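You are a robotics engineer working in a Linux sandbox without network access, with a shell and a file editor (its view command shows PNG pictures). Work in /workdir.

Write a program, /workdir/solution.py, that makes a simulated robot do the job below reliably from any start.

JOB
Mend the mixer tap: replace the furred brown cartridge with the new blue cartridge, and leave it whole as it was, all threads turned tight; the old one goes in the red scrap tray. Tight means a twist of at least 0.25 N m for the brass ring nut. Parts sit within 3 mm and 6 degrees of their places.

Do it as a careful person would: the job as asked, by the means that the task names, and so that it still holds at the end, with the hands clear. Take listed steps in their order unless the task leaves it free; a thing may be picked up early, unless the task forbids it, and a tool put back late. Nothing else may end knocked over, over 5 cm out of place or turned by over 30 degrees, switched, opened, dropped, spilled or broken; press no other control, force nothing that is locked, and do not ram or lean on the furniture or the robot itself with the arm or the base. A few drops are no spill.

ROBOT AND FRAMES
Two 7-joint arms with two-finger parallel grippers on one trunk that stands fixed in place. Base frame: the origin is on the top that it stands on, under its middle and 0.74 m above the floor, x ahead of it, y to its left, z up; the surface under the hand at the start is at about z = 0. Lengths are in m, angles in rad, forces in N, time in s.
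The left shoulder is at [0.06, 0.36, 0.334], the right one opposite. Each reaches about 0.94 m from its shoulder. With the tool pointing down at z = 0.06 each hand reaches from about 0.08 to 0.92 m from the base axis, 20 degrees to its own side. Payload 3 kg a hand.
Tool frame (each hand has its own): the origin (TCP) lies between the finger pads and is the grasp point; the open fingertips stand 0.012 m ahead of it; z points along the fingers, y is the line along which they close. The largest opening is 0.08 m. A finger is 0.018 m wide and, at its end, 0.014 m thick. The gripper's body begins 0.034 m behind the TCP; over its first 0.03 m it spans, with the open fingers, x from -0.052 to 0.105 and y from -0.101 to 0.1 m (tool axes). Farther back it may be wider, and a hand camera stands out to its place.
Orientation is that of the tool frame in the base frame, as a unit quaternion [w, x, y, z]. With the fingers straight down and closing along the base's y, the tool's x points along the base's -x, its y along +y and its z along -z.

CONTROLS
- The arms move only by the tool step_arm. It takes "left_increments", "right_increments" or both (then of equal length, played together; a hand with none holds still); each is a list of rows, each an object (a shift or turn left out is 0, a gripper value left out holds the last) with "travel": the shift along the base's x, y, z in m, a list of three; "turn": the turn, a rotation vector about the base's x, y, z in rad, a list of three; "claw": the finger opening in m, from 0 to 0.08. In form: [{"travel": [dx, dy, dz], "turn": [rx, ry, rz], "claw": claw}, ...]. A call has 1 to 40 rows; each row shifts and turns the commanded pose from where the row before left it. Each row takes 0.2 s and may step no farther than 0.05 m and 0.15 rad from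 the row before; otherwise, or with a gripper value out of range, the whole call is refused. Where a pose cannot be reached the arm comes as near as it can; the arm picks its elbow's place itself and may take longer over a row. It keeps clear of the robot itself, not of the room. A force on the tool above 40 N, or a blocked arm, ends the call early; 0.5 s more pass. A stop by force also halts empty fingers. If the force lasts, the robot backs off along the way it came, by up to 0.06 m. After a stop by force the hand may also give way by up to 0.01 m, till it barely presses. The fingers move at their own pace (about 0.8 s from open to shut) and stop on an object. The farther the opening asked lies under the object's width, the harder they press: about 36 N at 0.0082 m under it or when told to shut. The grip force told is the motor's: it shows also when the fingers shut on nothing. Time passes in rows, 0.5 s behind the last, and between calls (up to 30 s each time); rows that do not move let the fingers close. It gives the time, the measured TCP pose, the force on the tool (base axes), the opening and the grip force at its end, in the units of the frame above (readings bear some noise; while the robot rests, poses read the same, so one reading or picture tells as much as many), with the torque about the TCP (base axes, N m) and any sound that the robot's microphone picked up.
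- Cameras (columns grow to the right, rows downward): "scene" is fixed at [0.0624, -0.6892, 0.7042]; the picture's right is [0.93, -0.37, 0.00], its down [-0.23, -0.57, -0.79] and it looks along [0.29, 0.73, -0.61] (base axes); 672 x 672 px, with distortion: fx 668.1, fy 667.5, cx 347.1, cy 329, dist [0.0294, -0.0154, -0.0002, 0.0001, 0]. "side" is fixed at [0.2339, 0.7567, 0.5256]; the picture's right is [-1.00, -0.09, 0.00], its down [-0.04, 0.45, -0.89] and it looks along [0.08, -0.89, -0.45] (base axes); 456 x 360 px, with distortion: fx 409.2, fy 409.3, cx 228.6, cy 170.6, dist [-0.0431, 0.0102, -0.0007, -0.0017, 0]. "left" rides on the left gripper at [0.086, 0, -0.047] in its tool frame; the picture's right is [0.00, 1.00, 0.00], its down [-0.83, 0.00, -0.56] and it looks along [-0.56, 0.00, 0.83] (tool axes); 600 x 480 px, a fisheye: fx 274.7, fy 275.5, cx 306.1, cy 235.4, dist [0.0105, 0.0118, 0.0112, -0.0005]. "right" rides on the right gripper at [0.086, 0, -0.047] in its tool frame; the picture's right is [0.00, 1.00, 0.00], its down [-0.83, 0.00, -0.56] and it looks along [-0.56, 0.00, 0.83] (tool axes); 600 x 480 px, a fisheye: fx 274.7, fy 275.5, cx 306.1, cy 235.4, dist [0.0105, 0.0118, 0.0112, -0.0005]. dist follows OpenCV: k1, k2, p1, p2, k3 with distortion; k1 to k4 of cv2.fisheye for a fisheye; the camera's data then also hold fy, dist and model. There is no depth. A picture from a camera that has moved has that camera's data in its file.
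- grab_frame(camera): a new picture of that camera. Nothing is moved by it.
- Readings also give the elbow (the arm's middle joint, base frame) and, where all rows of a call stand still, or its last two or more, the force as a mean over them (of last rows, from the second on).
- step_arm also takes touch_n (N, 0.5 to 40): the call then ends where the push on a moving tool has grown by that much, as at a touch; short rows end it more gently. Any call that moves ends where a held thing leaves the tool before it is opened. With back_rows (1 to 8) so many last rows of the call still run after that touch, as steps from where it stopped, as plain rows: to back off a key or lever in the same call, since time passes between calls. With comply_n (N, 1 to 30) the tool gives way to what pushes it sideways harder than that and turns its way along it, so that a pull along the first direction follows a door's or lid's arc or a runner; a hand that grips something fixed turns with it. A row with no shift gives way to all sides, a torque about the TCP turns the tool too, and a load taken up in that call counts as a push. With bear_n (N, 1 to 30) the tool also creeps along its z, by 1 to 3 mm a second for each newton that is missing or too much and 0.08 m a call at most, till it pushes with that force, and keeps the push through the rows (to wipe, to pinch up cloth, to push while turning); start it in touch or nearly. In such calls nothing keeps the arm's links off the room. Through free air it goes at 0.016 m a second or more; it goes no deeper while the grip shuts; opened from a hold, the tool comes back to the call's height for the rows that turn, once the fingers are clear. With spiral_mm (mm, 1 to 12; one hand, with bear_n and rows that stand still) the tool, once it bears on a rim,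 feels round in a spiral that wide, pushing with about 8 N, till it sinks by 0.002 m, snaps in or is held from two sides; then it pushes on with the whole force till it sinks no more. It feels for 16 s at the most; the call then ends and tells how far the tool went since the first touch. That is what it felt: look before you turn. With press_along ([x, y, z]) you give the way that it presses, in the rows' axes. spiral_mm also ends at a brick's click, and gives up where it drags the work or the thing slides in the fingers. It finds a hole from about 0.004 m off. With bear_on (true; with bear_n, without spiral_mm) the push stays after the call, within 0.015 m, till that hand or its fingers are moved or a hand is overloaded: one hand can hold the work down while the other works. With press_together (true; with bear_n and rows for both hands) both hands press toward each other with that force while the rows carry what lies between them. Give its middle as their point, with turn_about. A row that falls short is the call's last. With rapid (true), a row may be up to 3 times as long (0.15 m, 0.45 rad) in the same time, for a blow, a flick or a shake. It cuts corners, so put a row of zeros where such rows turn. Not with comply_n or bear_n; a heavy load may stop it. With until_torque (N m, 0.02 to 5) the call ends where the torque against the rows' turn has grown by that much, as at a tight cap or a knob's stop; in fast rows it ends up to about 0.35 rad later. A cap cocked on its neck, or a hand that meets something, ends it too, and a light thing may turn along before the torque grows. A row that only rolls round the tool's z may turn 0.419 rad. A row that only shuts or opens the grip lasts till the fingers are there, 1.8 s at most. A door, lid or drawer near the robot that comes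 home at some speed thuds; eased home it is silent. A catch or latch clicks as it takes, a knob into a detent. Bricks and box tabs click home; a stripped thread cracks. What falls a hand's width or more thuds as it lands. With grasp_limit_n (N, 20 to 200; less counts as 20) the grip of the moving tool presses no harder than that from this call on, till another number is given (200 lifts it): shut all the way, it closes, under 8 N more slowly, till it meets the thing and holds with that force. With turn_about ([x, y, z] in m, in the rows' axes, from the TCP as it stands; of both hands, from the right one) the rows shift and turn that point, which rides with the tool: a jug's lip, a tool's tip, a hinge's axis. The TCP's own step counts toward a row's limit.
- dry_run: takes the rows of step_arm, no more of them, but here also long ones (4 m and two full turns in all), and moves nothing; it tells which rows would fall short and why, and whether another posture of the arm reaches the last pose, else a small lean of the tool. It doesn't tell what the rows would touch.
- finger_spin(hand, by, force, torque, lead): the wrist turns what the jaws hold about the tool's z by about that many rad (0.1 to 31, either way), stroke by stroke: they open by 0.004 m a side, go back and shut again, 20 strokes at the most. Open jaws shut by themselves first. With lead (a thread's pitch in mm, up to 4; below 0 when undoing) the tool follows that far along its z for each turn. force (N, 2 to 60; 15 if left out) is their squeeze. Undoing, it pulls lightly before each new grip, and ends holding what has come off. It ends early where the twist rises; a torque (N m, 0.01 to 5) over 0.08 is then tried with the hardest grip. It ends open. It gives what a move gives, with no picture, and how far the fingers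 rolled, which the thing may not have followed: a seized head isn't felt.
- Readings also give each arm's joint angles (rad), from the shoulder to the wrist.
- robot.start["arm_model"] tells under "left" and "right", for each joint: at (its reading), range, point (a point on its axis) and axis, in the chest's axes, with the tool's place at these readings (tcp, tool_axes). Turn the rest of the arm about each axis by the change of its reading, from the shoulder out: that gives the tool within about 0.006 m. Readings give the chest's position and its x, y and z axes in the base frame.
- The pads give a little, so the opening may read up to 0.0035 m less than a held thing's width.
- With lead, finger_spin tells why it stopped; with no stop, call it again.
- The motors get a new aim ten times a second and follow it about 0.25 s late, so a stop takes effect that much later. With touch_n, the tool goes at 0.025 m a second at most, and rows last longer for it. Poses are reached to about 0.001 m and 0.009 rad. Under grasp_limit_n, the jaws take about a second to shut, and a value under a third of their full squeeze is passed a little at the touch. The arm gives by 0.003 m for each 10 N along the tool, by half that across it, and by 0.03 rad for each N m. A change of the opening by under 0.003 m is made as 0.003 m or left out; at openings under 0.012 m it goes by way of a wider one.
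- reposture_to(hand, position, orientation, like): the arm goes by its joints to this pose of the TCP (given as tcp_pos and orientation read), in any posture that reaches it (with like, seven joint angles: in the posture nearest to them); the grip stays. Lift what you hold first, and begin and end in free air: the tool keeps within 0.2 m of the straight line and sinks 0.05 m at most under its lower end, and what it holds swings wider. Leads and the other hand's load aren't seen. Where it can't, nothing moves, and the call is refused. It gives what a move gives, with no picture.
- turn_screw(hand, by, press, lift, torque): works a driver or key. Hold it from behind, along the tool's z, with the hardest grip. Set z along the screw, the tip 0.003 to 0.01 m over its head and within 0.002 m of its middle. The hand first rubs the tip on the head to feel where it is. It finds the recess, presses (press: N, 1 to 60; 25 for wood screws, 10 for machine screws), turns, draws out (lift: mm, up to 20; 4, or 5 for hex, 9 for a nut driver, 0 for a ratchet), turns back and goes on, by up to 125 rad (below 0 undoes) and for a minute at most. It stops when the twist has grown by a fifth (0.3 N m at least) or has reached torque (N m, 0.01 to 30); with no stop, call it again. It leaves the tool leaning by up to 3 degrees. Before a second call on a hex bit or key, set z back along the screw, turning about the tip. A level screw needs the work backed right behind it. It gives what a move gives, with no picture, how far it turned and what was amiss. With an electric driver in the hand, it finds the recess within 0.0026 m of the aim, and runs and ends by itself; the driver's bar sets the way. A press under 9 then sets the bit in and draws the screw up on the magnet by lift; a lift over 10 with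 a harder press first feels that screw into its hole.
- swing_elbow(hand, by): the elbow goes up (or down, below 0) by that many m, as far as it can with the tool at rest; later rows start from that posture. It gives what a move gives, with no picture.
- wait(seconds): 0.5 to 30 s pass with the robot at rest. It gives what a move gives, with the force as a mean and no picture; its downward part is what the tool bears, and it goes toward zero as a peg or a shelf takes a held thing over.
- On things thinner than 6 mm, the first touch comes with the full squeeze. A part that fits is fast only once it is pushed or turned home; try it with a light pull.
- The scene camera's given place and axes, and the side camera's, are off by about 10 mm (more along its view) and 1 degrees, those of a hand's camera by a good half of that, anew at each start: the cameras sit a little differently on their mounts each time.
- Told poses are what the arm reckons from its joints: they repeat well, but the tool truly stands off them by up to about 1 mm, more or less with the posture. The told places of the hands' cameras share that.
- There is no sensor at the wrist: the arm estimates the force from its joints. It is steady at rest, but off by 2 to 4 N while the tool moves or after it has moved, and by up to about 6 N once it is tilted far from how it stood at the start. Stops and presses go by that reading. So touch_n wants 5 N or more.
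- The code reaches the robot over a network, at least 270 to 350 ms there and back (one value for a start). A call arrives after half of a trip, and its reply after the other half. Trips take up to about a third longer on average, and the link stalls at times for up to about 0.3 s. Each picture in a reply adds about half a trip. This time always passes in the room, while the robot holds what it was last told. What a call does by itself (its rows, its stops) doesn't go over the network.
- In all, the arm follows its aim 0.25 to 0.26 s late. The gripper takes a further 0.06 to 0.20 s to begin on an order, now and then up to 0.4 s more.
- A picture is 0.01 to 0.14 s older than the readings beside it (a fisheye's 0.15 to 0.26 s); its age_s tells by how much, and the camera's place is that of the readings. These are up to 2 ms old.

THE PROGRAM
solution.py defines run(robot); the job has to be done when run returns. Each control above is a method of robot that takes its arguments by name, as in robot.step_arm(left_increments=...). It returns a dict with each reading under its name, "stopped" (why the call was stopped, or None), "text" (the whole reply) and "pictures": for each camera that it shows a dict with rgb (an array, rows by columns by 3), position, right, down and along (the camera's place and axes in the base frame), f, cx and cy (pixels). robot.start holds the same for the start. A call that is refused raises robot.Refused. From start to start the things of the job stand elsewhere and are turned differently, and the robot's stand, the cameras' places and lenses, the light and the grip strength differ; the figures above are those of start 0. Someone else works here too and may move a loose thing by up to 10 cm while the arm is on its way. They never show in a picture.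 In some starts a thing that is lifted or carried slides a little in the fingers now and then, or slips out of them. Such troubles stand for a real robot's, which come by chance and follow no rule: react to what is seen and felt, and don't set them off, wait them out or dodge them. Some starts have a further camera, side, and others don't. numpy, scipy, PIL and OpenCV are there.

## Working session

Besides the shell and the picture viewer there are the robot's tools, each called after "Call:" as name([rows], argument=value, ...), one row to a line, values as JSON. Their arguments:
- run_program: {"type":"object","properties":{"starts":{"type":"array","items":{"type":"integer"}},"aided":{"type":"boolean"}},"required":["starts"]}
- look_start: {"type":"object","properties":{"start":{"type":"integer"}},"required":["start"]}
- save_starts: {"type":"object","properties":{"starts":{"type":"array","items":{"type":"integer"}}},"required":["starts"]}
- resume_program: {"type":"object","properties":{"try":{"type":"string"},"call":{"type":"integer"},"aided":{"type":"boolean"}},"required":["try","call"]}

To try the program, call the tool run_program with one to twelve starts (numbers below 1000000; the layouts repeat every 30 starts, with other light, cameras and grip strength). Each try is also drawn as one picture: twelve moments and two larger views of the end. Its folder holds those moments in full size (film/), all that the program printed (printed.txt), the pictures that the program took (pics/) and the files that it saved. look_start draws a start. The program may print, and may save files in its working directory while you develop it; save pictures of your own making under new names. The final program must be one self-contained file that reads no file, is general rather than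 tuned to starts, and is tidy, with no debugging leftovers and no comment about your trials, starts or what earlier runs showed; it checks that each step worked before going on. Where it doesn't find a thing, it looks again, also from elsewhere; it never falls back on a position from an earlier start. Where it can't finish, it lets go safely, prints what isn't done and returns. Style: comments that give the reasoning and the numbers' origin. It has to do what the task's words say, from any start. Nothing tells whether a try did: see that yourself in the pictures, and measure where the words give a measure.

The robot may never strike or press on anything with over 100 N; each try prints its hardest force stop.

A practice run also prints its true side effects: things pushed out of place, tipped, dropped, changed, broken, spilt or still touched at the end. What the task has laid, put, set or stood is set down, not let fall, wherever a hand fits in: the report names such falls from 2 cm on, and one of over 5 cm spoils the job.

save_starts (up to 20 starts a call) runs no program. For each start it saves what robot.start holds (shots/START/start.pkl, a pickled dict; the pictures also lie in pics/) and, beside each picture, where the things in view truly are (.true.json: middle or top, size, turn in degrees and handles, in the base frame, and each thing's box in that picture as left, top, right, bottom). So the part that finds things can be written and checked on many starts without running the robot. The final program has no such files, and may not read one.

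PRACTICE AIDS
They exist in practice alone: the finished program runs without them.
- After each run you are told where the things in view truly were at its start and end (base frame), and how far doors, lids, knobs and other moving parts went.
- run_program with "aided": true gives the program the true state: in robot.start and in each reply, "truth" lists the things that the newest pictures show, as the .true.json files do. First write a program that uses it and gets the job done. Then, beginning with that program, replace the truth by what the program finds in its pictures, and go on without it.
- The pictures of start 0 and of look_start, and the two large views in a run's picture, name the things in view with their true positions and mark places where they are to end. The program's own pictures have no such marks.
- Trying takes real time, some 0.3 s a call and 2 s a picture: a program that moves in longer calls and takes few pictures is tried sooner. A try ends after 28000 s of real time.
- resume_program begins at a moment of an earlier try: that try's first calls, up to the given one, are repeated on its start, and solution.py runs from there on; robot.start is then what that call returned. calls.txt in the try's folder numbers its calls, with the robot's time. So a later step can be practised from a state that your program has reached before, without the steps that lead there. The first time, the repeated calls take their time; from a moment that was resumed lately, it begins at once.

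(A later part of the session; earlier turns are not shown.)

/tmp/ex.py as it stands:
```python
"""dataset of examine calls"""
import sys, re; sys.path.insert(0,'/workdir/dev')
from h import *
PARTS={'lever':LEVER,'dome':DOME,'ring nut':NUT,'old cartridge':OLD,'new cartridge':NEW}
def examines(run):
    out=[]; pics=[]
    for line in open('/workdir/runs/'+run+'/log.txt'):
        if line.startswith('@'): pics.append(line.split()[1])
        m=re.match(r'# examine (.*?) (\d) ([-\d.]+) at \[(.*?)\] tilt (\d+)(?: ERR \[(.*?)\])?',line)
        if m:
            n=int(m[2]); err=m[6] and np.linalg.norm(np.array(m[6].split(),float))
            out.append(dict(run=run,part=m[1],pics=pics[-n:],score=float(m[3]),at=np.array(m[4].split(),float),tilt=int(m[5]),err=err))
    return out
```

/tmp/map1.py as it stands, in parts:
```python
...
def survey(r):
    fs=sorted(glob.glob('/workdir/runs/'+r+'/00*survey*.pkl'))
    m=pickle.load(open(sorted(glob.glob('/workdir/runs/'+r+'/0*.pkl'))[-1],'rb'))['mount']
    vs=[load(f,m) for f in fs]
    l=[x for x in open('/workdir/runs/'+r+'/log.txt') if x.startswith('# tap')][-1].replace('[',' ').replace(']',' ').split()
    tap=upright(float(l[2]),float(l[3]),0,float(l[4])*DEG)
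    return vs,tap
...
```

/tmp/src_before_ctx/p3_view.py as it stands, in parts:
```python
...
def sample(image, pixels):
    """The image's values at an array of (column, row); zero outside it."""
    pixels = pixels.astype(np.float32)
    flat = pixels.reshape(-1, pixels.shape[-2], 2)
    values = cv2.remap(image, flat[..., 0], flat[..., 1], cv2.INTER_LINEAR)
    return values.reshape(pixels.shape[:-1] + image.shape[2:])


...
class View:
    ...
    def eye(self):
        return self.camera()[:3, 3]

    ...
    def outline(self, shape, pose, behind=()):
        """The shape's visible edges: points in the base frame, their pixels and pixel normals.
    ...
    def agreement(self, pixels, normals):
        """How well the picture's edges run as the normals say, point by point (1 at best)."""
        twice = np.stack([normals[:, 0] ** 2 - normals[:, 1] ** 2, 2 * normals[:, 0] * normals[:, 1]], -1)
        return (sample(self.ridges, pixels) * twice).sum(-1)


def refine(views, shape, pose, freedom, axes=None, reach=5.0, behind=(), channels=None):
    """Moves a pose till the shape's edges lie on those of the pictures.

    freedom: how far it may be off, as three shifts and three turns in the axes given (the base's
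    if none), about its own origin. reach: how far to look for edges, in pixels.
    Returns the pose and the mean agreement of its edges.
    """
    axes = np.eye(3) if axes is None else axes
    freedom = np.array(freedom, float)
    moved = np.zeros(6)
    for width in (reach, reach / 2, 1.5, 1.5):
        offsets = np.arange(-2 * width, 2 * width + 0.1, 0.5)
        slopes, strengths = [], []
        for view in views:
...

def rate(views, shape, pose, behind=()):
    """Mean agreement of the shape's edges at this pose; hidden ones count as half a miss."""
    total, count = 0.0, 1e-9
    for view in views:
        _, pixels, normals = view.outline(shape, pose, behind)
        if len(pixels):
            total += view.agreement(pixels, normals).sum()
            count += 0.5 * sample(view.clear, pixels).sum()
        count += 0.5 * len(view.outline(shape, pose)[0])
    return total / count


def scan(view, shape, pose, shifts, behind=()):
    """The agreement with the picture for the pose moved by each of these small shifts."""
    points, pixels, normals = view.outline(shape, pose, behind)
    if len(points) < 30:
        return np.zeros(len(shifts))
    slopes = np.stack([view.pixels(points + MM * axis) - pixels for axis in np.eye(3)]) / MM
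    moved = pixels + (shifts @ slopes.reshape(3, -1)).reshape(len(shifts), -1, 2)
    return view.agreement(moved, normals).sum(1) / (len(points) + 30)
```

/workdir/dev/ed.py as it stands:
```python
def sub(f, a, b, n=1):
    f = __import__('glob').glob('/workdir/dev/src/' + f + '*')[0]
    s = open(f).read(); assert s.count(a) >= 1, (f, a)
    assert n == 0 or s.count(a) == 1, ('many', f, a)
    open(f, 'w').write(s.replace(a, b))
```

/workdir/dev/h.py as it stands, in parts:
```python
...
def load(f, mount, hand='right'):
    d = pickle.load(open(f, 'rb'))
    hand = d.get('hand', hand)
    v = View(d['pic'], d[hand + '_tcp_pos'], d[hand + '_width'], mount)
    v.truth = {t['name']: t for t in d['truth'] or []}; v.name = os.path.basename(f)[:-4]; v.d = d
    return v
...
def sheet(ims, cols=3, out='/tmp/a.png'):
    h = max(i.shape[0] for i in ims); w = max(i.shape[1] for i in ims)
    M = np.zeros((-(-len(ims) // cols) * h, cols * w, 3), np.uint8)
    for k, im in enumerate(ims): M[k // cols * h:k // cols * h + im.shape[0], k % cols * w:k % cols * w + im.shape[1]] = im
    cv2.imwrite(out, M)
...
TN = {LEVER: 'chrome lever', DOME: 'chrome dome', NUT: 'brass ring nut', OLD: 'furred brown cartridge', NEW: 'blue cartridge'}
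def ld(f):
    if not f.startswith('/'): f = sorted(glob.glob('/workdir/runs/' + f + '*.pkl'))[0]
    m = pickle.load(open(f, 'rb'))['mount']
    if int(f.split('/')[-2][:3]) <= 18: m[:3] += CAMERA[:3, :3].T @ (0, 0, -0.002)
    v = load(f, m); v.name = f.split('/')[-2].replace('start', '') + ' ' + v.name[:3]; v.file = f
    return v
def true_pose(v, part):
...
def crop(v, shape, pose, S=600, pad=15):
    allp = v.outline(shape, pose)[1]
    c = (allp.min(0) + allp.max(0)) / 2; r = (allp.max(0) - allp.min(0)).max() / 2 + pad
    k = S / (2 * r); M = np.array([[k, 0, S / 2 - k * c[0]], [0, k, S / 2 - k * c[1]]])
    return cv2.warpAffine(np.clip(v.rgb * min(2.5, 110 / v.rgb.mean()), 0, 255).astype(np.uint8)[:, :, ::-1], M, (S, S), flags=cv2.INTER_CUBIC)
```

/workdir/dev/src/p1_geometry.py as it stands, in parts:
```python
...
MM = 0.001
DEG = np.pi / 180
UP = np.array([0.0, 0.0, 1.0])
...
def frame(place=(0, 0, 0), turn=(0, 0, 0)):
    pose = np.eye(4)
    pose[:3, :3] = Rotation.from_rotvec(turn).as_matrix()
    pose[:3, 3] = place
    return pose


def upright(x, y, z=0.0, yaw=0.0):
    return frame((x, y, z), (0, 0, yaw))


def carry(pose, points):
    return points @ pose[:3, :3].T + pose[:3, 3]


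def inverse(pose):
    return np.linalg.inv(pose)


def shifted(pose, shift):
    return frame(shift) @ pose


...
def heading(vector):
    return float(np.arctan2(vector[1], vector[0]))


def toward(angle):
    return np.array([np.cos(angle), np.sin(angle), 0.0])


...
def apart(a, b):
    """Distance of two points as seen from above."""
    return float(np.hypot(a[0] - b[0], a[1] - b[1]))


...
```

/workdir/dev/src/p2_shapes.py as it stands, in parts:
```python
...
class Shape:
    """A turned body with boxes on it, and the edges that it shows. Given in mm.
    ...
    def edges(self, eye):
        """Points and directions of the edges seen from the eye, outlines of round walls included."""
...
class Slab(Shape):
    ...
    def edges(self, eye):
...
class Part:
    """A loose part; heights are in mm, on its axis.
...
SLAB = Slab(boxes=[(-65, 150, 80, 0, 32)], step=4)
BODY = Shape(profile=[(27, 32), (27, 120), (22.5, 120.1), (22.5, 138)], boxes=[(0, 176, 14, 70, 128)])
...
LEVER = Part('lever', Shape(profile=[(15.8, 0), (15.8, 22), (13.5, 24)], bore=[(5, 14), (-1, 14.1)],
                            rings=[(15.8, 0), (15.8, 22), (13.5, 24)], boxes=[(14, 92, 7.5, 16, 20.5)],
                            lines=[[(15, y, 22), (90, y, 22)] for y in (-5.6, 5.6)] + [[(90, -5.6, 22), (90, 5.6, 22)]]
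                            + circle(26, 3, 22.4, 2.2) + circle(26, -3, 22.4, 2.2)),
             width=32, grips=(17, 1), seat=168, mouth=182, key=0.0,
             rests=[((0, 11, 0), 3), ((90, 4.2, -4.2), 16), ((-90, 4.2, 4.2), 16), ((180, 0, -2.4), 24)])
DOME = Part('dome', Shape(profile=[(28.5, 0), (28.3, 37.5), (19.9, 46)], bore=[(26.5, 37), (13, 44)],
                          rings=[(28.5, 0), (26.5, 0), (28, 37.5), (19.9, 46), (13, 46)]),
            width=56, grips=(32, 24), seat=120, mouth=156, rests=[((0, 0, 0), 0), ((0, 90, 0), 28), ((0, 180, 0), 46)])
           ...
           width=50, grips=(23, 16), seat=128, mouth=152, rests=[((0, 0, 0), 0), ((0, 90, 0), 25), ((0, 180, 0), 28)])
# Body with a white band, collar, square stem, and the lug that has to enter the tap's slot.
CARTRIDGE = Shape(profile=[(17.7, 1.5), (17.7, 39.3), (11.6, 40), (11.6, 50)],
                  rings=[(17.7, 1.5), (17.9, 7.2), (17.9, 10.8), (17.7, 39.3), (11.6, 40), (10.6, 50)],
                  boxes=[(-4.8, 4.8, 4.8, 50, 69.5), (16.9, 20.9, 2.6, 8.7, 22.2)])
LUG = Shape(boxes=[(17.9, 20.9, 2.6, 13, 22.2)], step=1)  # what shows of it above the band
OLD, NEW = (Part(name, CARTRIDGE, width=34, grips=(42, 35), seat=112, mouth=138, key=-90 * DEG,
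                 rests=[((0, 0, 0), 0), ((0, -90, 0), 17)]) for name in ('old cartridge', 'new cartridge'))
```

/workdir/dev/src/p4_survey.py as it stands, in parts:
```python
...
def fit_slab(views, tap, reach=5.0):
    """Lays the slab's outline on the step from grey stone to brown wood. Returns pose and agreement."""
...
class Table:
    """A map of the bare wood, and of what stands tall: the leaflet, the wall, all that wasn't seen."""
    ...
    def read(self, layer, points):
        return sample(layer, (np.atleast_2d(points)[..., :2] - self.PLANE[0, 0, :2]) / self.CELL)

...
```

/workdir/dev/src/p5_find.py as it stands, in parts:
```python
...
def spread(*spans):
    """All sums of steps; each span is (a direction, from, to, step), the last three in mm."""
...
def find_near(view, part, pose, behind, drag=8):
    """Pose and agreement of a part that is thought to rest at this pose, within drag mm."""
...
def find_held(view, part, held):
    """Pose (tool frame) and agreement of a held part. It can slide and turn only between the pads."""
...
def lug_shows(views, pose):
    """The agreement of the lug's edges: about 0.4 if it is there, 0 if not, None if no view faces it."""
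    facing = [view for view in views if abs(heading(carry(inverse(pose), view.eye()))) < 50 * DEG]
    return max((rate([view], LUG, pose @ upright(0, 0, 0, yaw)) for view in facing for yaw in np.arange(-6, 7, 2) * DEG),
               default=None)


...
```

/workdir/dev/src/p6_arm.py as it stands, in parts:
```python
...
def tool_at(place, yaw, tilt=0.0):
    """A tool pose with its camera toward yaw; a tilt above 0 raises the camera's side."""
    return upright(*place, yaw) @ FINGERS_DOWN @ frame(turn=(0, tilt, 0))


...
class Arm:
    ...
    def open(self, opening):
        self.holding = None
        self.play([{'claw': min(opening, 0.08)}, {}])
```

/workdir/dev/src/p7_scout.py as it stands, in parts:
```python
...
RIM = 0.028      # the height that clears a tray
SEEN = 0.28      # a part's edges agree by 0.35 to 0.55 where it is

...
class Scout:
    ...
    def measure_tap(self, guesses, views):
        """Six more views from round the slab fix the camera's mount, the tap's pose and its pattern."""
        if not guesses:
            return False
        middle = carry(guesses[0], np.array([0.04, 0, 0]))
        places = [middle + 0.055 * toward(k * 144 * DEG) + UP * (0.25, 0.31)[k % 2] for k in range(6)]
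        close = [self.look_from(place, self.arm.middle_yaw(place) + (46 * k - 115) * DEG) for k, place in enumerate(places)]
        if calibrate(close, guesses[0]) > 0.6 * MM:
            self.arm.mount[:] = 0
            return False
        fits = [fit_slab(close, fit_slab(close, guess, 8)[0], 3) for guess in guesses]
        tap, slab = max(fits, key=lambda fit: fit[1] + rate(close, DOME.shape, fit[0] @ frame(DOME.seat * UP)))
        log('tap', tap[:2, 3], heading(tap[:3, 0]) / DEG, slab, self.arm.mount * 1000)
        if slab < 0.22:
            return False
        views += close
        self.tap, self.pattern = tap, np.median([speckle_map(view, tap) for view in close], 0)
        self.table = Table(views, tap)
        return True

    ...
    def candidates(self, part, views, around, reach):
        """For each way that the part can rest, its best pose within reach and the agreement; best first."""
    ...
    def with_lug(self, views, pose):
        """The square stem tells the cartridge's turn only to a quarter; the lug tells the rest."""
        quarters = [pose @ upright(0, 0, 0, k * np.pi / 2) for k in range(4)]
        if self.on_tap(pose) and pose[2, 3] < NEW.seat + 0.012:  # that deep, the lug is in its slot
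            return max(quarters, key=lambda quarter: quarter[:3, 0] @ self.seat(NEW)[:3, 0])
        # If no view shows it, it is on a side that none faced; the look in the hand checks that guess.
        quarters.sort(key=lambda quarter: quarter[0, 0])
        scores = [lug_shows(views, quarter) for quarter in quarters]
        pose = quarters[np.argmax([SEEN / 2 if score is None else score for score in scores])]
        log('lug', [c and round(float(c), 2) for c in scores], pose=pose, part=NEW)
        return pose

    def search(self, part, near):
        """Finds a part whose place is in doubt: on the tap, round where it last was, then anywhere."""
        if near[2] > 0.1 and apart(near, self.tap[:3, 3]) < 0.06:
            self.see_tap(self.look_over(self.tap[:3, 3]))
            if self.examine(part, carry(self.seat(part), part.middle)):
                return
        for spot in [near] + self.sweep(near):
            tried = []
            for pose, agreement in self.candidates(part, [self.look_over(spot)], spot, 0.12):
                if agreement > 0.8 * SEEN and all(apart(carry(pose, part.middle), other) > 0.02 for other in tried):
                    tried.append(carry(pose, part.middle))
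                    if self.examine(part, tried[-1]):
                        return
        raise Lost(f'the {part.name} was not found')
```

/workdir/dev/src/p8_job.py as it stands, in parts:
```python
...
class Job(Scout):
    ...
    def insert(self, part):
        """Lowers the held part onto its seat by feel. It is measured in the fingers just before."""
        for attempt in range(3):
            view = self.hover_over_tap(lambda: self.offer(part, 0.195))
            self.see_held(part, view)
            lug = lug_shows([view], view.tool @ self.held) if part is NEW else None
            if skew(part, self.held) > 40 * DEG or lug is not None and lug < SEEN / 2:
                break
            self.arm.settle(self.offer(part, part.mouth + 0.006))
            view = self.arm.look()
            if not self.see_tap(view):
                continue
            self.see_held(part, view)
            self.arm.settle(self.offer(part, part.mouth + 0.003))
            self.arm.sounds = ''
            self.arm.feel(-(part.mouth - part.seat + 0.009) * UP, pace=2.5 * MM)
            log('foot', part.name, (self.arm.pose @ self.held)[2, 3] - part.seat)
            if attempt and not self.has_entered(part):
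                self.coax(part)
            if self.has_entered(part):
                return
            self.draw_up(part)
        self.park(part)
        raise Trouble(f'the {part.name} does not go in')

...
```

View /tmp/a.png

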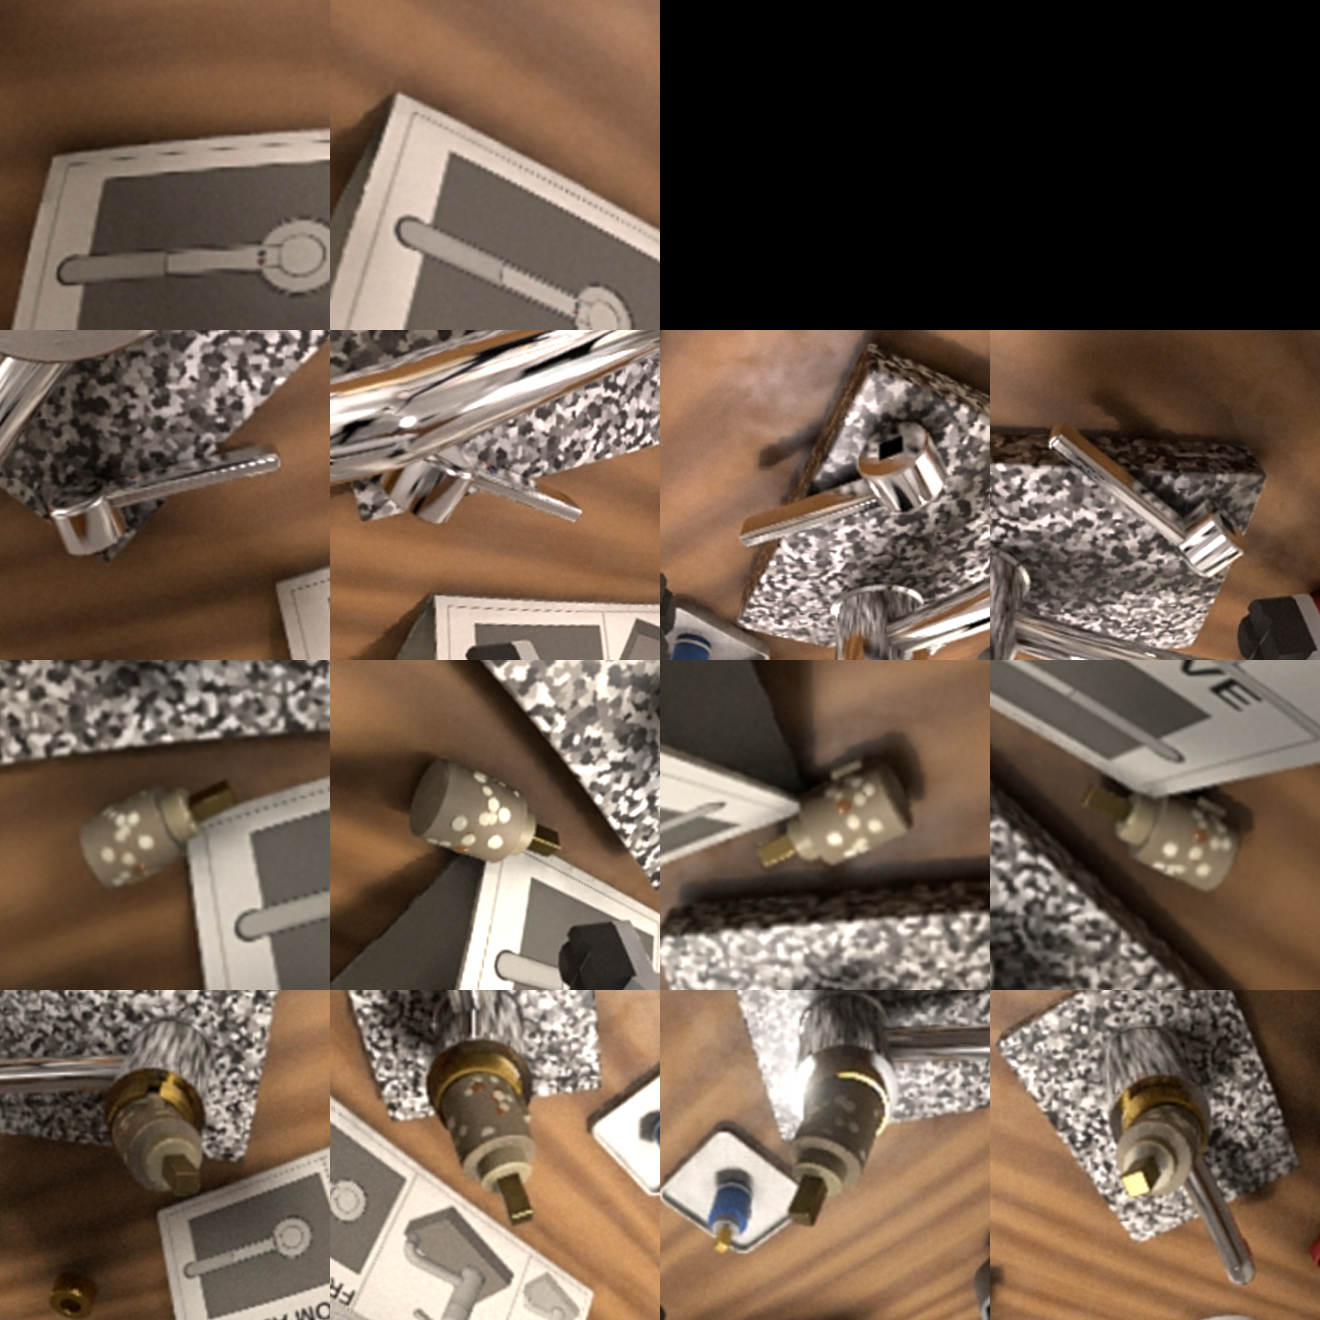

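```bash
cd /workdir/dev; cat > /tmp/mk.py <<'EOF'
exec(open('/tmp/ex.py').read())
sys.path.insert(0,'/tmp')
src=open('/tmp/map1.py').read().split("if __name__")[0].split('from h import *')[1]; exec(src)
def log(*a,**k): pass
def fake(run):
    vs,tap=survey(run); j=Job.__new__(Job); j.tap=tap; j.table=Table(vs,tap); j.lying={}; j.misses=[]; j.held=None; j.tray=None
    a=Arm.__new__(Arm); a.outward=-1; a.shoulder=np.array([0.06,-0.36,0.334]); a.can_go=lambda *g: True; a.aim=tool_at((0.3,0,0.3),np.pi); j.arm=a
    b=Arm.__new__(Arm); b.shoulder=np.array([0.06,0.36,0.334]); j.idle_arm=b
    return j
EOF
cat > /tmp/mk2.py <<'EOF'
exec(open('/tmp/mk.py').read())
data=[]
runs=sorted(os.path.basename(r) for r in glob.glob('/workdir/runs/02[25]_*'))[int(sys.argv[1])::2]
for run in runs:
    j=fake(run); seen=[]
    for e in examines(run):
        if e['at'][2]>0.1 or any(apart(e['at'],s['at'])<0.004 and s['part']==e['part'] and abs(s['tilt']-e['tilt'])<20 for s in seen): continue
        seen.append(e); part=PARTS[e['part']]
        vs=[ld(run+'/'+p[:3]) for p in e['pics']]
        fits=j.candidates(part,vs,e['at'],0)
        t=vs[0].truth.get(TN[part]) or next((v.truth[TN[part]] for v in vs if TN[part] in v.truth),None)
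        e['fits']=[(p,s,None if t is None else (np.linalg.norm(carry(p,part.middle)-t['centre']),abs(np.arccos(np.clip(p[2,2],-1,1))/DEG-t['tilt']))) for p,s in fits if p is not None]; e['tap']=j.tap
        data.append(e)
pickle.dump(data,open('/tmp/exdata%s.pkl'%sys.argv[1],'wb'))
print(len(data))
EOF
export OMP_NUM_THREADS=1; (timeout 570 python /tmp/mk2.py 0 & timeout 570 python /tmp/mk2.py 1; wait) 2>&1 | tail
```

```text
  # candidates lever [(np.float64(0.19), array([ 0.26 , -0.245,  0.01 ])), (np.float64(0.26), array([ 0.256, -0.244,  0.011])), (np.float64(0.22), array([ 0.235, -0.25 ,  0.01 ])), (np.float64(0.25), array([ 0.276, -0.208,  0.009]))]
  # candidates lever [(np.float64(0.12), array([ 0.283, -0.12 , -0.003])), (np.float64(0.16), array([ 0.281, -0.122, -0.004])), (np.float64(0.18), array([ 0.28 , -0.122, -0.004])), (np.float64(0.14), array([ 0.282, -0.121,  0.004]))]
  # candidates lever [(np.float64(0.29), array([0.445, 0.059, 0.002])), (np.float64(0.32), array([0.448, 0.066, 0.007])), (np.float64(0.32), array([0.448, 0.061, 0.007])), (np.float64(0.29), array([0.446, 0.059, 0.009]))]
  # candidates lever [(np.float64(0.16), array([0.575, 0.013, 0.008])), (np.float64(0.32), array([0.568, 0.016, 0.012])), (np.float64(0.33), array([0.567, 0.016, 0.011])), (np.float64(0.27), array([0.573, 0.015, 0.013]))]
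  # candidates lever [(np.float64(0.18), array([0.575, 0.013, 0.007])), (np.float64(0.32), array([0.542, 0.016, 0.009])), (np.float64(0.34), array([0.566, 0.016, 0.01 ])), (np.float64(0.26), array([0.574, 0.015, 0.012]))]
  # candidates lever [(np.float64(0.13), array([ 0.343, -0.018,  0.038])), (np.float64(0.21), array([ 0.33 , -0.015,  0.043])), (np.float64(0.27), array([ 0.342, -0.017,  0.043])), (np.float64(0.13), array([ 0.338, -0.016,  0.043]))]
  # candidates lever [(np.float64(0.28), array([0.445, 0.061, 0.003])), (np.float64(0.33), array([0.448, 0.062, 0.007])), (np.float64(0.32), array([0.446, 0.068, 0.011])), (np.float64(0.28), array([0.445, 0.059, 0.011]))]
  # candidates lever [(np.float64(0.16), array([0.508, 0.009, 0.007])), (np.float64(0.25), array([ 0.49 , -0.007,  0.01 ])), (np.float64(0.27), array([ 0.492, -0.007,  0.008])), (np.float64(0.21), array([0.457, 0.004, 0.013]))]
  # candidates lever [(np.float64(0.19), array([0.629, 0.008, 0.006])), (np.float64(0.2), array([ 0.639, -0.008,  0.01 ])), (np.float64(0.24), array([ 0.625, -0.016,  0.011])), (np.float64(0.17), array([ 0.648, -0.035,  0.01 ]))]
58
```

```bash
cd /workdir/dev; ls -la /tmp/exdata*; cat > /tmp/sc.py <<'EOF'
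exec(open('/tmp/ex.py').read())
data=sum((pickle.load(open(f,'rb')) for f in sorted(glob.glob('/tmp/exdata?.pkl'))),[])
rows=[]
for e in data:
    part=PARTS[e['part']]; vs=[ld(e['run']+'/'+p[:3]) for p in e['pics']]
    pose,s,err=max(e['fits'],key=lambda f:f[1])
    behind=[(BODY,e['tap']),(SLAB,e['tap'])]
    pts=[]
    for k,v in enumerate(vs):
        p,px,n=v.outline(part.shape,pose,behind)
        if len(p): pts.append(np.column_stack([carry(inverse(pose),p),n,v.agreement(px,n),sample(v.clear,px),np.full(len(p),k),px]))
    rows.append(dict(e,pose=pose,s=s,ferr=err,pts=np.vstack(pts)))
pickle.dump(rows,open('/tmp/sc.pkl','wb'))
EOF
python /tmp/sc.py; cat > /tmp/sc2.py <<'EOF'
import pickle, numpy as np
rows=pickle.load(open('/tmp/sc.pkl','rb'))
def scores(r):
    P=r['pts']; P=P[P[:,6]>0.9]; a=P[:,5]; ang=np.arctan2(P[:,4],P[:,3]); k=P[:,7]
    # weakest direction, per view
    w=[]; tot=0
    for v in np.unique(k):
        m=k==v; n=P[m,3:5]
        A=(n.T*a[m])@n; B=n.T@n+3*np.eye(2)
        import scipy.linalg as sl
        w.append(sl.eigh(A,B,eigvals_only=True)[0])
    hub=a[np.hypot(P[:,0],P[:,1])<0.0165].mean() if r['part']=='lever' else a.mean()
    return r['s'],np.mean(w),np.median(a),hub,len(r['pics'])
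out={}
for r in rows:
    ok=r['ferr'] is not None and r['ferr'][0]<0.006 and r['ferr'][1]<20
    out.setdefault((r['part'],ok),[]).append((scores(r),r))
for key in sorted(out):
    print(key,len(out[key]))
    l=sorted(out[key],key=lambda x:x[0][0]*(1 if key[1] else -1))
    for s,r in l[:14 if key[0]=='lever' else 5]: print('   ',np.round(s,2),r['run'],r['at'],r['tilt'],r['ferr'] and np.round(r['ferr'],3))
    S=np.array([s for s,_ in l]); print('  min',S.min(0).round(2),'max',S.max(0).round(2))
EOF
python /tmp/sc2.py
```

```text
-rw-r--r-- 1 agent agent 57044 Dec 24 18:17 /tmp/exdata0.pkl
-rw-r--r-- 1 agent agent 38269 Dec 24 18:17 /tmp/exdata1.pkl
('dome', np.False_) 20
    [0.37 0.02 0.58 0.37 1.  ] 025_start30 [ 0.632 -0.001  0.03 ] 89 [0.046 5.191]
    [0.36 0.02 0.58 0.36 1.  ] 025_start30 [ 0.634 -0.022  0.031] 85 [0.062 8.194]
    [ 0.3  -0.    0.47  0.3   1.  ] 025_start30 [ 0.155 -0.274  0.037] 84 [0.554 7.368]
    [ 0.28 -0.06  0.44  0.36  1.  ] 025_start30 [ 0.173 -0.328  0.031] 80 [0.565 7.42 ]
    [0.27 0.01 0.31 0.27 1.  ] 025_start30 [0.655 0.051 0.026] 89 [0.049 0.085]
  min [ 0.07 -0.06  0.02  0.08  1.  ] max [0.37 0.2  0.58 0.37 4.  ]
('dome', np.True_) 10
    [0.3  0.24 0.37 0.3  4.  ] 025_start44 [ 0.453 -0.267  0.028] 90 [0.001 0.336]
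    [0.35 0.31 0.42 0.35 4.  ] 025_start35 [ 0.462 -0.287  0.028] 89 [0.001 0.744]
    [0.36 0.31 0.45 0.36 4.  ] 025_start35 [ 0.464 -0.319  0.028] 88 [0.002 1.737]
    [0.37 0.33 0.45 0.37 4.  ] 025_start35 [0.437 0.01  0.021] 180 [0.002 0.398]
    [0.42 0.38 0.51 0.42 4.  ] 025_start35 [ 0.442 -0.306  0.022] 0 [0.001 0.278]
  min [0.3  0.24 0.37 0.3  4.  ] max [0.48 0.44 0.53 0.48 4.  ]
('lever', np.False_) 35
    [0.34 0.11 0.46 0.26 1.  ] 025_start48 [ 0.559 -0.006  0.011] 86 [ 0.229 13.864]
    [0.33 0.13 0.45 0.3  1.  ] 025_start48 [ 0.549 -0.007  0.013] 85 [ 0.23  13.662]
    [ 0.33 -0.06  0.42  0.21  2.  ] 025_start48 [0.447 0.064 0.01 ] 104 [ 0.138 14.728]
    [0.32 0.08 0.44 0.25 2.  ] 025_start48 [0.448 0.06  0.007] 105 [ 0.137 14.612]
    [ 0.3  -0.07  0.39  0.19  1.  ] 025_start43 [ 0.29  -0.258  0.009] 98 [ 0.329 98.183]
    [0.28 0.03 0.37 0.17 1.  ] 025_start43 [ 0.289 -0.237  0.011] 97 [ 0.312 96.92 ]
    [ 0.28 -0.09  0.38  0.12  2.  ] 025_start43 [0.52  0.162 0.013] 175 [  0.291 107.039]
    [0.27 0.07 0.28 0.1  1.  ] 025_start48 [ 0.484 -0.004  0.008] 102 [ 0.155 11.095]
    [0.26 0.06 0.36 0.02 1.  ] 025_start48 [ 0.256 -0.244  0.009] 90 [0.244 7.081]
    [ 0.26 -0.01  0.28  0.16  1.  ] 025_start43 [ 0.64  -0.007  0.01 ] 95 [ 0.323 81.294]
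    [0.26 0.03 0.34 0.08 2.  ] 025_start43 [ 0.286 -0.233  0.014] 97 [ 0.305 97.769]
    [ 0.25 -0.02  0.33  0.11  3.  ] 025_start43 [ 0.435 -0.014  0.004] 95 [ 0.201 95.006]
    [ 0.25 -0.03  0.29  0.15  2.  ] 025_start43 [0.55  0.023 0.007] 104 [  0.287 101.316]
    [0.24 0.07 0.24 0.19 1.  ] 025_start48 [ 0.625 -0.016  0.012] 96 [0.285 6.173]
  min [ 0.09 -0.09  0.07 -0.03  1.  ] max [0.34 0.13 0.46 0.3  4.  ]
('lever', np.True_) 12
    [0.27 0.26 0.37 0.33 4.  ] 025_start48 [ 0.342 -0.017  0.043] 92 [1.000e-03 1.562e+00]
    [0.34 0.28 0.39 0.35 4.  ] 025_start49 [ 0.473 -0.182  0.011] 87 [2.000e-03 2.739e+00]
    [0.36 0.33 0.43 0.38 4.  ] 025_start49 [ 0.491 -0.196  0.012] 88 [1.000e-03 1.747e+00]
    [0.39 0.32 0.44 0.38 4.  ] 025_start35 [ 0.48  -0.124  0.011] 87 [2.00e-03 3.03e+00]
    [0.41 0.36 0.47 0.41 4.  ] 025_start35 [ 0.487 -0.121  0.011] 178 [0.001 0.901]
    [0.41 0.37 0.46 0.42 4.  ] 025_start35 [ 0.47  -0.206  0.011] 179 [0.001 0.086]
    [0.43 0.38 0.47 0.44 4.  ] 025_start49 [ 0.499 -0.206  0.011] 178 [0.001 0.477]
    [0.43 0.38 0.47 0.47 4.  ] 025_start49 [ 0.34  -0.126  0.011] 179 [0.001 0.094]
    [0.44 0.35 0.49 0.36 2.  ] 025_start47 [ 0.319 -0.265  0.008] 11 [0.001 0.23 ]
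    [0.44 0.37 0.45 0.49 2.  ] 025_start35 [ 0.353 -0.118  0.01 ] 178 [0.003 0.814]
    [0.45 0.41 0.5  0.44 4.  ] 025_start44 [ 0.404 -0.128  0.008] 10 [0.    0.587]
    [0.46 0.44 0.51 0.45 4.  ] 025_start35 [ 0.482 -0.12   0.008] 10 [0.001 0.859]
  min [0.27 0.26 0.37 0.33 2.  ] max [0.46 0.44 0.51 0.49 4.  ]
('new cartridge', np.True_) 14
    [0.41 0.36 0.49 0.41 4.  ] 022_start7 [0.347 0.225 0.039] 1 [0.001 0.44 ]
    [0.42 0.38 0.49 0.42 4.  ] 022_start1 [0.347 0.225 0.039] 0 [0.001 0.229]
    [0.42 0.36 0.49 0.42 4.  ] 022_start46 [0.347 0.325 0.039] 1 [0.001 0.645]
    [0.43 0.38 0.5  0.43 4.  ] 022_start32 [0.346 0.325 0.04 ] 0 [0.001 0.451]
    [0.43 0.37 0.5  0.43 4.  ] 025_start44 [0.296 0.275 0.04 ] 1 [0.001 0.321]
  min [0.41 0.36 0.49 0.41 3.  ] max [0.46 0.42 0.53 0.46 4.  ]
('old cartridge', False) 3
    [0.08 0.04 0.04 0.08 4.  ] 025_start35 [ 0.46  -0.163  0.033] 7 [ 0.204 84.107]
    [0.08 0.04 0.04 0.08 4.  ] 025_start45 [ 0.466 -0.367  0.019] 83 None
    [0.07 0.04 0.02 0.07 4.  ] 025_start35 [ 0.285 -0.176  0.018] 88 [0.223 5.873]
  min [0.07 0.04 0.02 0.07 4.  ] max [0.08 0.04 0.04 0.08 4.  ]
('old cartridge', np.True_) 2
    [0.22 0.18 0.3  0.22 4.  ] 025_start35 [0.404 0.037 0.017] 91 [0.002 0.025]
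    [0.44 0.36 0.53 0.44 3.  ] 025_start44 [ 0.299 -0.208  0.039] 0 [0.001 0.19 ]
  min [0.22 0.18 0.3  0.22 3.  ] max [0.44 0.36 0.53 0.44 4.  ]
('ring nut', np.True_) 1
    [0.49 0.46 0.55 0.49 2.  ] 025_start45 [ 0.438 -0.169  0.013] 1 [0.001 0.983]
  min [0.49 0.46 0.55 0.49 2.  ] max [0.49 0.46 0.55 0.49 2.  ]
```

```bash
cd /workdir/dev; cp -r src /tmp/src_before_weakest; cat > /tmp/wk.py <<'EOF'
exec(open('/tmp/mk.py').read())
def log(*a,**k): pass
rate0, scan0 = rate, scan
def weakest(agreement, normals, expected):
    sizes, ways = np.linalg.eigh(expected + 3 * np.eye(2))
    x, y = (normals @ ways / np.sqrt(sizes)).T
    return (agreement @ (x * x + y * y) - np.hypot(agreement @ (x * x - y * y), agreement @ (2 * x * y))) / 2
def rate1(views, shape, pose, behind=()):
    out=[]
    for view in views:
        _, pixels, normals = view.outline(shape, pose, behind)
        if not len(pixels): out.append(0); continue
        every = view.outline(shape, pose)[2]
        exp = 0.5*(normals.T*sample(view.clear, pixels))@normals + 0.5*every.T@every
        out.append(weakest(view.agreement(pixels, normals), normals, exp))
    return float(np.mean(out))
def scan1(view, shape, pose, shifts, behind=()):
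    points, pixels, normals = view.outline(shape, pose, behind)
    if len(points) < 30: return np.zeros(len(shifts))
    slopes = np.stack([view.pixels(points + MM * axis) - pixels for axis in np.eye(3)]) / MM
    moved = pixels + (shifts @ slopes.reshape(3, -1)).reshape(len(shifts), -1, 2)
    return weakest(view.agreement(moved, normals), normals, normals.T@normals+5*np.eye(2))
import h
def use(k):
    h.rate, h.scan = ((rate0, scan0), (rate1, scan1))[k]
def tap_of(run):
    l=[x for x in open('/workdir/runs/'+run+'/log.txt') if x.startswith('# tap')][-1].replace('[',' ').replace(']',' ').split()
    return upright(float(l[2]),float(l[3]),0,float(l[4])*DEG)
def logged(run, key):
    pic=None
    for line in open('/workdir/runs/'+run+'/log.txt'):
        if line.startswith('@'): pic=line.split()[1]
        if line.startswith('# '+key): yield pic, line
EOF
cat > /tmp/t1.py <<'EOF'
exec(open('/tmp/wk.py').read())
rng=np.random.default_rng(0); res={}
runs=sorted(os.path.basename(r) for r in glob.glob('/workdir/runs/024_*'))[int(sys.argv[1])::2]
for run in runs:
    tap=tap_of(run); behind=[(BODY,tap),(SLAB,tap)]
    for pic,line in logged(run,'see '):
        name=next(n for n in PARTS if line.startswith('# see '+n)); part=PARTS[name]
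        v=ld(run+'/'+pic[:3]); t=true_pose(v,part)
        if t is None or v.truth[TN[part]]['tilt']>20: continue
        prior=shifted(t,np.r_[rng.normal(0,2*MM,2),0]); a=rng.uniform(0,7); off=shifted(t,rng.uniform(0.02,0.1)*toward(a))
        row=[]
        for k in (0,1):
            use(k); p,s=find_near(v,part,prior,behind); _,f=find_near(v,part,off,behind)
            row+=[s,f,apart(p[:3,3],t[:3,3])/MM]
        res.setdefault(('see',name),[]).append(row)
    for pic,line in logged(run,'held '):
        name=next(n for n in PARTS if line.startswith('# held '+n)); part=PARTS[name]
        v=ld(run+'/'+pic[:3]); t=true_pose(v,part)
        if t is None or v.truth[TN[part]]['tilt']>3 and part is not LEVER: continue
        held=inverse(v.tool)@t; prior=frame((rng.normal(0,2*MM),0,rng.normal(0,2*MM)),(0,rng.normal(0,0.08),0))@held
        row=[]
        for k in (0,1):
            use(k); p,s=find_held(v,part,prior); p=v.tool@p
            row+=[s,np.linalg.norm(np.cross(p[:3,2],t[:3,2]))/DEG,apart(p[:3,3],t[:3,3])/MM]
        res.setdefault(('held',name),[]).append(row)
pickle.dump(res,open('/tmp/t1_%s.pkl'%sys.argv[1],'wb'))
EOF
cat > /tmp/t1s.py <<'EOF'
import pickle,numpy as np
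np.set_printoptions(suppress=True,linewidth=200,precision=2)
res={}
for k in (0,1):
    for key,v in pickle.load(open('/tmp/t1_%d.pkl'%k,'rb')).items(): res.setdefault(key,[]).extend(v)
for key in sorted(res):
    a=np.array(res[key]); print(key,len(a)); print('   min',a.min(0),'med',np.median(a,0),'max',a.max(0))
EOF
export OMP_NUM_THREADS=1; (timeout 570 python /tmp/t1.py 0 & timeout 570 python /tmp/t1.py 1; wait) 2>&1 | tail -5; python /tmp/t1s.py
```

```text
('held', 'dome') 32
   min [0.19 0.11 0.22 0.17 0.11 0.22] med [0.27 0.54 0.81 0.24 0.61 0.76] max [0.34 6.04 6.99 0.3  6.02 6.89]
('held', 'lever') 34
   min [0.25 0.36 0.43 0.2  0.36 0.22] med [0.33 1.1  1.19 0.29 1.17 0.97] max [0.37 6.03 7.37 0.33 6.31 2.66]
('held', 'new cartridge') 28
   min [0.45 0.03 0.24 0.41 0.03 0.24] med [0.49 0.67 0.85 0.45 0.61 0.85] max [0.53 1.2  1.46 0.51 1.15 1.46]
('held', 'old cartridge') 12
   min [0.4  1.11 0.17 0.32 1.11 0.17] med [0.42 1.62 0.85 0.36 1.62 0.85] max [0.47 1.97 2.22 0.41 1.97 2.22]
('held', 'ring nut') 32
   min [0.38 0.07 0.04 0.28 0.07 0.04] med [0.42 0.25 0.86 0.36 0.25 0.86] max [0.49 2.65 1.4  0.42 2.67 1.4 ]
('see', 'dome') 32
   min [ 0.32 -0.01  0.11  0.27 -0.03  0.11] med [0.39 0.04 0.62 0.36 0.02 0.62] max [0.46 0.1  2.51 0.44 0.07 2.51]
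('see', 'lever') 33
   min [ 0.41  0.    0.1   0.32 -0.02  0.1 ] med [0.44 0.04 0.6  0.4  0.01 0.6 ] max [0.5  0.22 3.48 0.44 0.09 3.47]
('see', 'new cartridge') 24
   min [ 0.41 -0.03  0.09  0.31 -0.11  0.08] med [ 0.46  0.01  0.76  0.39 -0.01  0.76] max [0.53 0.17 1.26 0.47 0.14 1.26]
('see', 'old cartridge') 34
   min [ 0.34 -0.04  0.11  0.28 -0.08  0.13] med [0.42 0.05 0.8  0.38 0.02 0.77] max [0.46 0.17 1.85 0.42 0.13 1.85]
('see', 'ring nut') 34
   min [ 0.46 -0.02  0.22  0.43 -0.05  0.22] med [0.5  0.04 0.89 0.47 0.   0.89] max [0.54 0.26 4.19 0.51 0.08 4.19]
```

```bash
cd /workdir/dev; cat > /tmp/t2.py <<'EOF'
exec(open('/tmp/wk.py').read())
rng=np.random.default_rng(0); res={}
runs=sorted(os.path.basename(r) for r in glob.glob('/workdir/runs/02[345]_*'))[int(sys.argv[1])::2]
for run in runs:
    tap=tap_of(run); behind=[(BODY,tap),(SLAB,tap)]
    for pic,line in logged(run,'seat '):
        name=next(n for n in PARTS if line.startswith('# seat '+n)); part=PARTS[name]
        v=ld(run+'/'+pic[:3]); t=true_pose(v,part)
        if t is None: continue
        seat=tap@upright(0,0,part.seat,part.key or 0); rises=spread((UP,-4,30,0.5)); row=[]
        for f in (scan0,scan1):
            s=f(v,part.shape,seat,rises,behind); row+=[s.max(),(rises[s.argmax(),2]+seat[2,3]-t[2,3])/MM]
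        res.setdefault(('seat',name),[]).append(row)
    for pic,line in logged(run,'held new'):
        v=ld(run+'/'+pic[:3]); t=true_pose(v,NEW)
        if t is None or v.truth[TN[NEW]]['tilt']>3: continue
        use(0); p,_=find_held(v,NEW,inverse(v.tool)@t); p=v.tool@p
        v2=v; row=[]
        for k in (0,1):
            use(k); row.append(lug_shows([v],p) or -9)
        res.setdefault(('lug held',''),[]).append(row)
    e=[e for e in examines(run) if e['part']=='new cartridge'][0]
    vs=[ld(run+'/'+p[:3]) for p in e['pics']]; t=true_pose(vs[0],NEW); use(0); p,_=refine(vs,CARTRIDGE,t,(3*MM,3*MM,2*MM,0.03,0.03,0.05),reach=3); row=[]
    for k in (0,1):
        use(k); q=[lug_shows(vs,p@upright(0,0,0,i*np.pi/2)) for i in range(4)]; row+=[q[0] or -9,max(x for x in q[1:] if x is not None)]
    res.setdefault(('lug round',''),[]).append(row)
    vs,_=survey(run); close=vs[-6:]; row=[]
    for k in (0,1):
        use(k); flip=tap@frame((0.085,0,0),(0,0,np.pi))
        for g in (tap,flip):
            p,s=fit_slab(close,g,3); row+=[s,h.rate(close,DOME.shape,p@frame(DOME.seat*UP))]
        row.append(fit_slab(close,tap@frame((0.04,0,0),(0,0,np.pi/2))@frame((-0.04,0,0)),8)[1])
    res.setdefault(('slab',''),[]).append(row)
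    for pic,line in logged(run,'shake'):
        v=ld(run+'/'+pic[:3]); t=true_pose(v,DOME)
        if t is None or v.truth[TN[DOME]]['tilt']>20: continue
        pose=upright(*t[:2,3],0); shifts = spread((v.tool[:3, 0], -2, 2, 1), (v.tool[:3, 1], -14, 14, 1)); row=[]
        for f in (scan0,scan1):
            l,u=(f(v,DOME.shape,shifted(pose,r*UP),shifts).max() for r in (0,0.012)); row+=[l,u,l-u]
        res.setdefault(('shake','lifted' if t[2,3]>0.006 else 'left'),[]).append(row)
pickle.dump(res,open('/tmp/t1_%s.pkl'%sys.argv[1],'wb'))
EOF
export OMP_NUM_THREADS=1; (timeout 570 python /tmp/t2.py 0 & timeout 570 python /tmp/t2.py 1; wait) 2>&1 | tail -5; python /tmp/t1s.py
```

```text
('lug held', '') 38
   min [0.35 0.01] med [0.52 0.12] max [0.55 0.22]
('lug round', '') 28
   min [-9.   -0.05 -9.   -0.13] med [ 0.38  0.01  0.09 -0.07] max [ 0.42  0.07  0.17 -0.02]
('seat', 'dome') 13
   min [ 0.2 -2.   0.2 -2. ] med [ 0.27 -1.    0.25 -1.  ] max [0.3  0.5  0.28 0.5 ]
('seat', 'lever') 13
   min [ 0.28 -2.    0.28 -2.  ] med [ 0.34 -0.5   0.34 -0.5 ] max [0.39 0.   0.38 0.  ]
('seat', 'new cartridge') 15
   min [ 0.25 -1.    0.25 -1.  ] med [ 0.41 -0.5   0.4  -0.5 ] max [0.46 1.5  0.45 2.  ]
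('seat', 'ring nut') 14
   min [ 0.3  -2.5   0.31 -2.5 ] med [ 0.4  -1.25  0.39 -1.  ] max [0.41 0.   0.42 0.  ]
('shake', 'left') 21
   min [ 0.12  0.04  0.07  0.09 -0.    0.08] med [0.28 0.08 0.19 0.26 0.08 0.18] max [0.33 0.1  0.25 0.29 0.1  0.24]
('shake', 'lifted') 10
   min [ 0.05  0.15 -0.2   0.03  0.12 -0.21] med [ 0.06  0.19 -0.12  0.05  0.18 -0.11] max [ 0.09  0.26 -0.08  0.1   0.27 -0.07]
('slab', '') 28
   min [ 0.32  0.11  0.29 -0.03 -0.02  0.25  0.05  0.21 -0.07 -0.06] med [ 0.36  0.14  0.32 -0.01 -0.    0.29  0.08  0.25 -0.06 -0.04] max [ 0.4   0.16  0.36  0.01  0.03  0.33  0.1   0.3  -0.04  0.01]
```

```bash
cd /workdir/dev; python - <<'EOF'
from ed import sub
# one measure: the weakest direction
sub('p3', '''def refine(views, shape, pose, freedom''', '''def weakest(agreement, normals, expected):
    """The mean agreement of the edges that run the way that agrees least.

    So a tray's or the leaflet's straight edge can't pass for a part. expected is the sum of
    n n' over the normals that should show; three more in each way keep a few points from deciding.
    """
    sizes, ways = np.linalg.eigh(expected + 3 * np.eye(2))
    x, y = (normals @ ways / np.sqrt(sizes)).T
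    return (agreement @ (x * x + y * y) - np.hypot(agreement @ (x * x - y * y), agreement @ (2 * x * y))) / 2


def refine(views, shape, pose, freedom''')
sub('p3', "Returns the pose and the mean agreement of its edges.", "Returns the pose and the agreement of its edges.")
s=open('src/p3_view.py').read()
a=s.index('def rate('); b=s.index('def scan(')
s=s[:a]+'''def rate(views, shape, pose, behind=()):
    """The agreement of the shape's edges at this pose; hidden ones count as half a miss."""
    total = 0.0
    for view in views:
        _, pixels, normals = view.outline(shape, pose, behind)
        if len(pixels):
            every = view.outline(shape, pose)[2]
            expected = ((normals.T * sample(view.clear, pixels)) @ normals + every.T @ every) / 2
            total += weakest(view.agreement(pixels, normals), normals, expected)
    return total / len(views)


'''+s[b:]
s=s.replace("    return view.agreement(moved, normals).sum(1) / (len(points) + 30)\n","    return weakest(view.agreement(moved, normals), normals, normals.T @ normals + 5 * np.eye(2))\n")
open('src/p3_view.py','w').write(s)
sub('p5', '''    facing = [view for view in views if abs(heading(carry(inverse(pose), view.eye()))) < 50 * DEG]
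    return max((rate([view], LUG, pose @ upright(0, 0, 0, yaw)) for view in facing for yaw in np.arange(-6, 7, 2) * DEG),
               default=None)''', '''    facing = [view for view in views if abs(heading(carry(inverse(pose), view.eye()))) < 50 * DEG]
    return max((view.agreement(*view.outline(LUG, pose @ upright(0, 0, 0, yaw))[1:]).mean()
                for view in facing for yaw in np.arange(-6, 7, 2) * DEG), default=None)''')
sub('p7', "SEEN = 0.28      # a part's edges agree by 0.35 to 0.55 where it is", "SEEN = 0.19      # a part's edges agree by 0.25 to 0.5 where it is, and by under 0.15 elsewhere")
sub('p7', "if slab < 0.22:", "if slab < 0.15:")
sub('p7', "[SEEN / 2 if score is None else score for score in scores]", "[SEEN if score is None else score for score in scores]")
sub('p8', "lug is not None and lug < SEEN / 2", "lug is not None and lug < SEEN")
sub('p7', "agreement > 0.8 * SEEN and", "agreement > 0.7 * SEEN and")
sub('p7', '''        if near[2] > 0.1 and apart(near, self.tap[:3, 3]) < 0.06:''', '''        if near[2] > 0.1 and apart(near, self.tap[:3, 3]) < 0.2:  # the hand goes on for a while after a slip''')
sub('p2', '''# Body with a white band, collar, square stem, and the lug that has to enter the tap's slot.
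CARTRIDGE = Shape(profile=[(17.7, 1.5), (17.7, 39.3), (11.6, 40), (11.6, 50)],
                  rings=[(17.7, 1.5), (17.9, 7.2), (17.9, 10.8), (17.7, 39.3), (11.6, 40), (10.6, 50)],
                  boxes=[(-4.8, 4.8, 4.8, 50, 69.5), (16.9, 20.9, 2.6, 8.7, 22.2)])
LUG = Shape(boxes=[(17.9, 20.9, 2.6, 13, 22.2)], step=1)  # what shows of it above the band
OLD, NEW = (Part(name, CARTRIDGE, width=34, grips=(42, 35), seat=112, mouth=138, key=-90 * DEG,
                 rests=[((0, 0, 0), 0), ((0, -90, 0), 17)]) for name in ('old cartridge', 'new cartridge'))
''', '''

def cartridge(name, band):
    """Body, collar, square stem, and the lug that has to enter the tap's slot."""
    shape = Shape(profile=[(17.7, 1.5), (17.7, 39.3), (11.6, 40), (11.6, 50)],
                  rings=[(17.7, 1.5), (17.7, 39.3), (11.6, 40), (10.6, 50), *band],
                  boxes=[(-4.8, 4.8, 4.8, 50, 69.5), (16.9, 20.9, 2.6, 8.7, 22.2)])
    return Part(name, shape, width=34, grips=(42, 35), seat=112, mouth=138, key=-90 * DEG,
                rests=[((0, 0, 0), 0), ((0, -90, 0), 17)])


OLD = cartridge('old cartridge', band=[])
NEW = cartridge('new cartridge', band=[(17.9, 7.2), (17.9, 10.8)])
LUG = Shape(boxes=[(17.9, 20.9, 2.6, 13, 22.2)], step=1)  # what shows of it above the white band

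''')
EOF
cat > /tmp/v2.py <<'EOF'
exec(open('/tmp/ex.py').read())
ims=[]
for run in ('024_start31','024_start34','024_start37'):
    for pic,line in [(p,l) for p,l in __import__('itertools').islice(((p,l) for p,l in ((lambda r:r)(x) for x in [])),0)]: pass
    fs=sorted(glob.glob('/workdir/runs/'+run+'/*set_down_oldcart*.pkl'))[:2]
    for f in fs:
        v=ld(f); t=true_pose(v,OLD); ims.append(crop(v,OLD.shape,t,400))
sheet(ims,6)
EOF
python /tmp/v2.py
```

```text
(no output)
```

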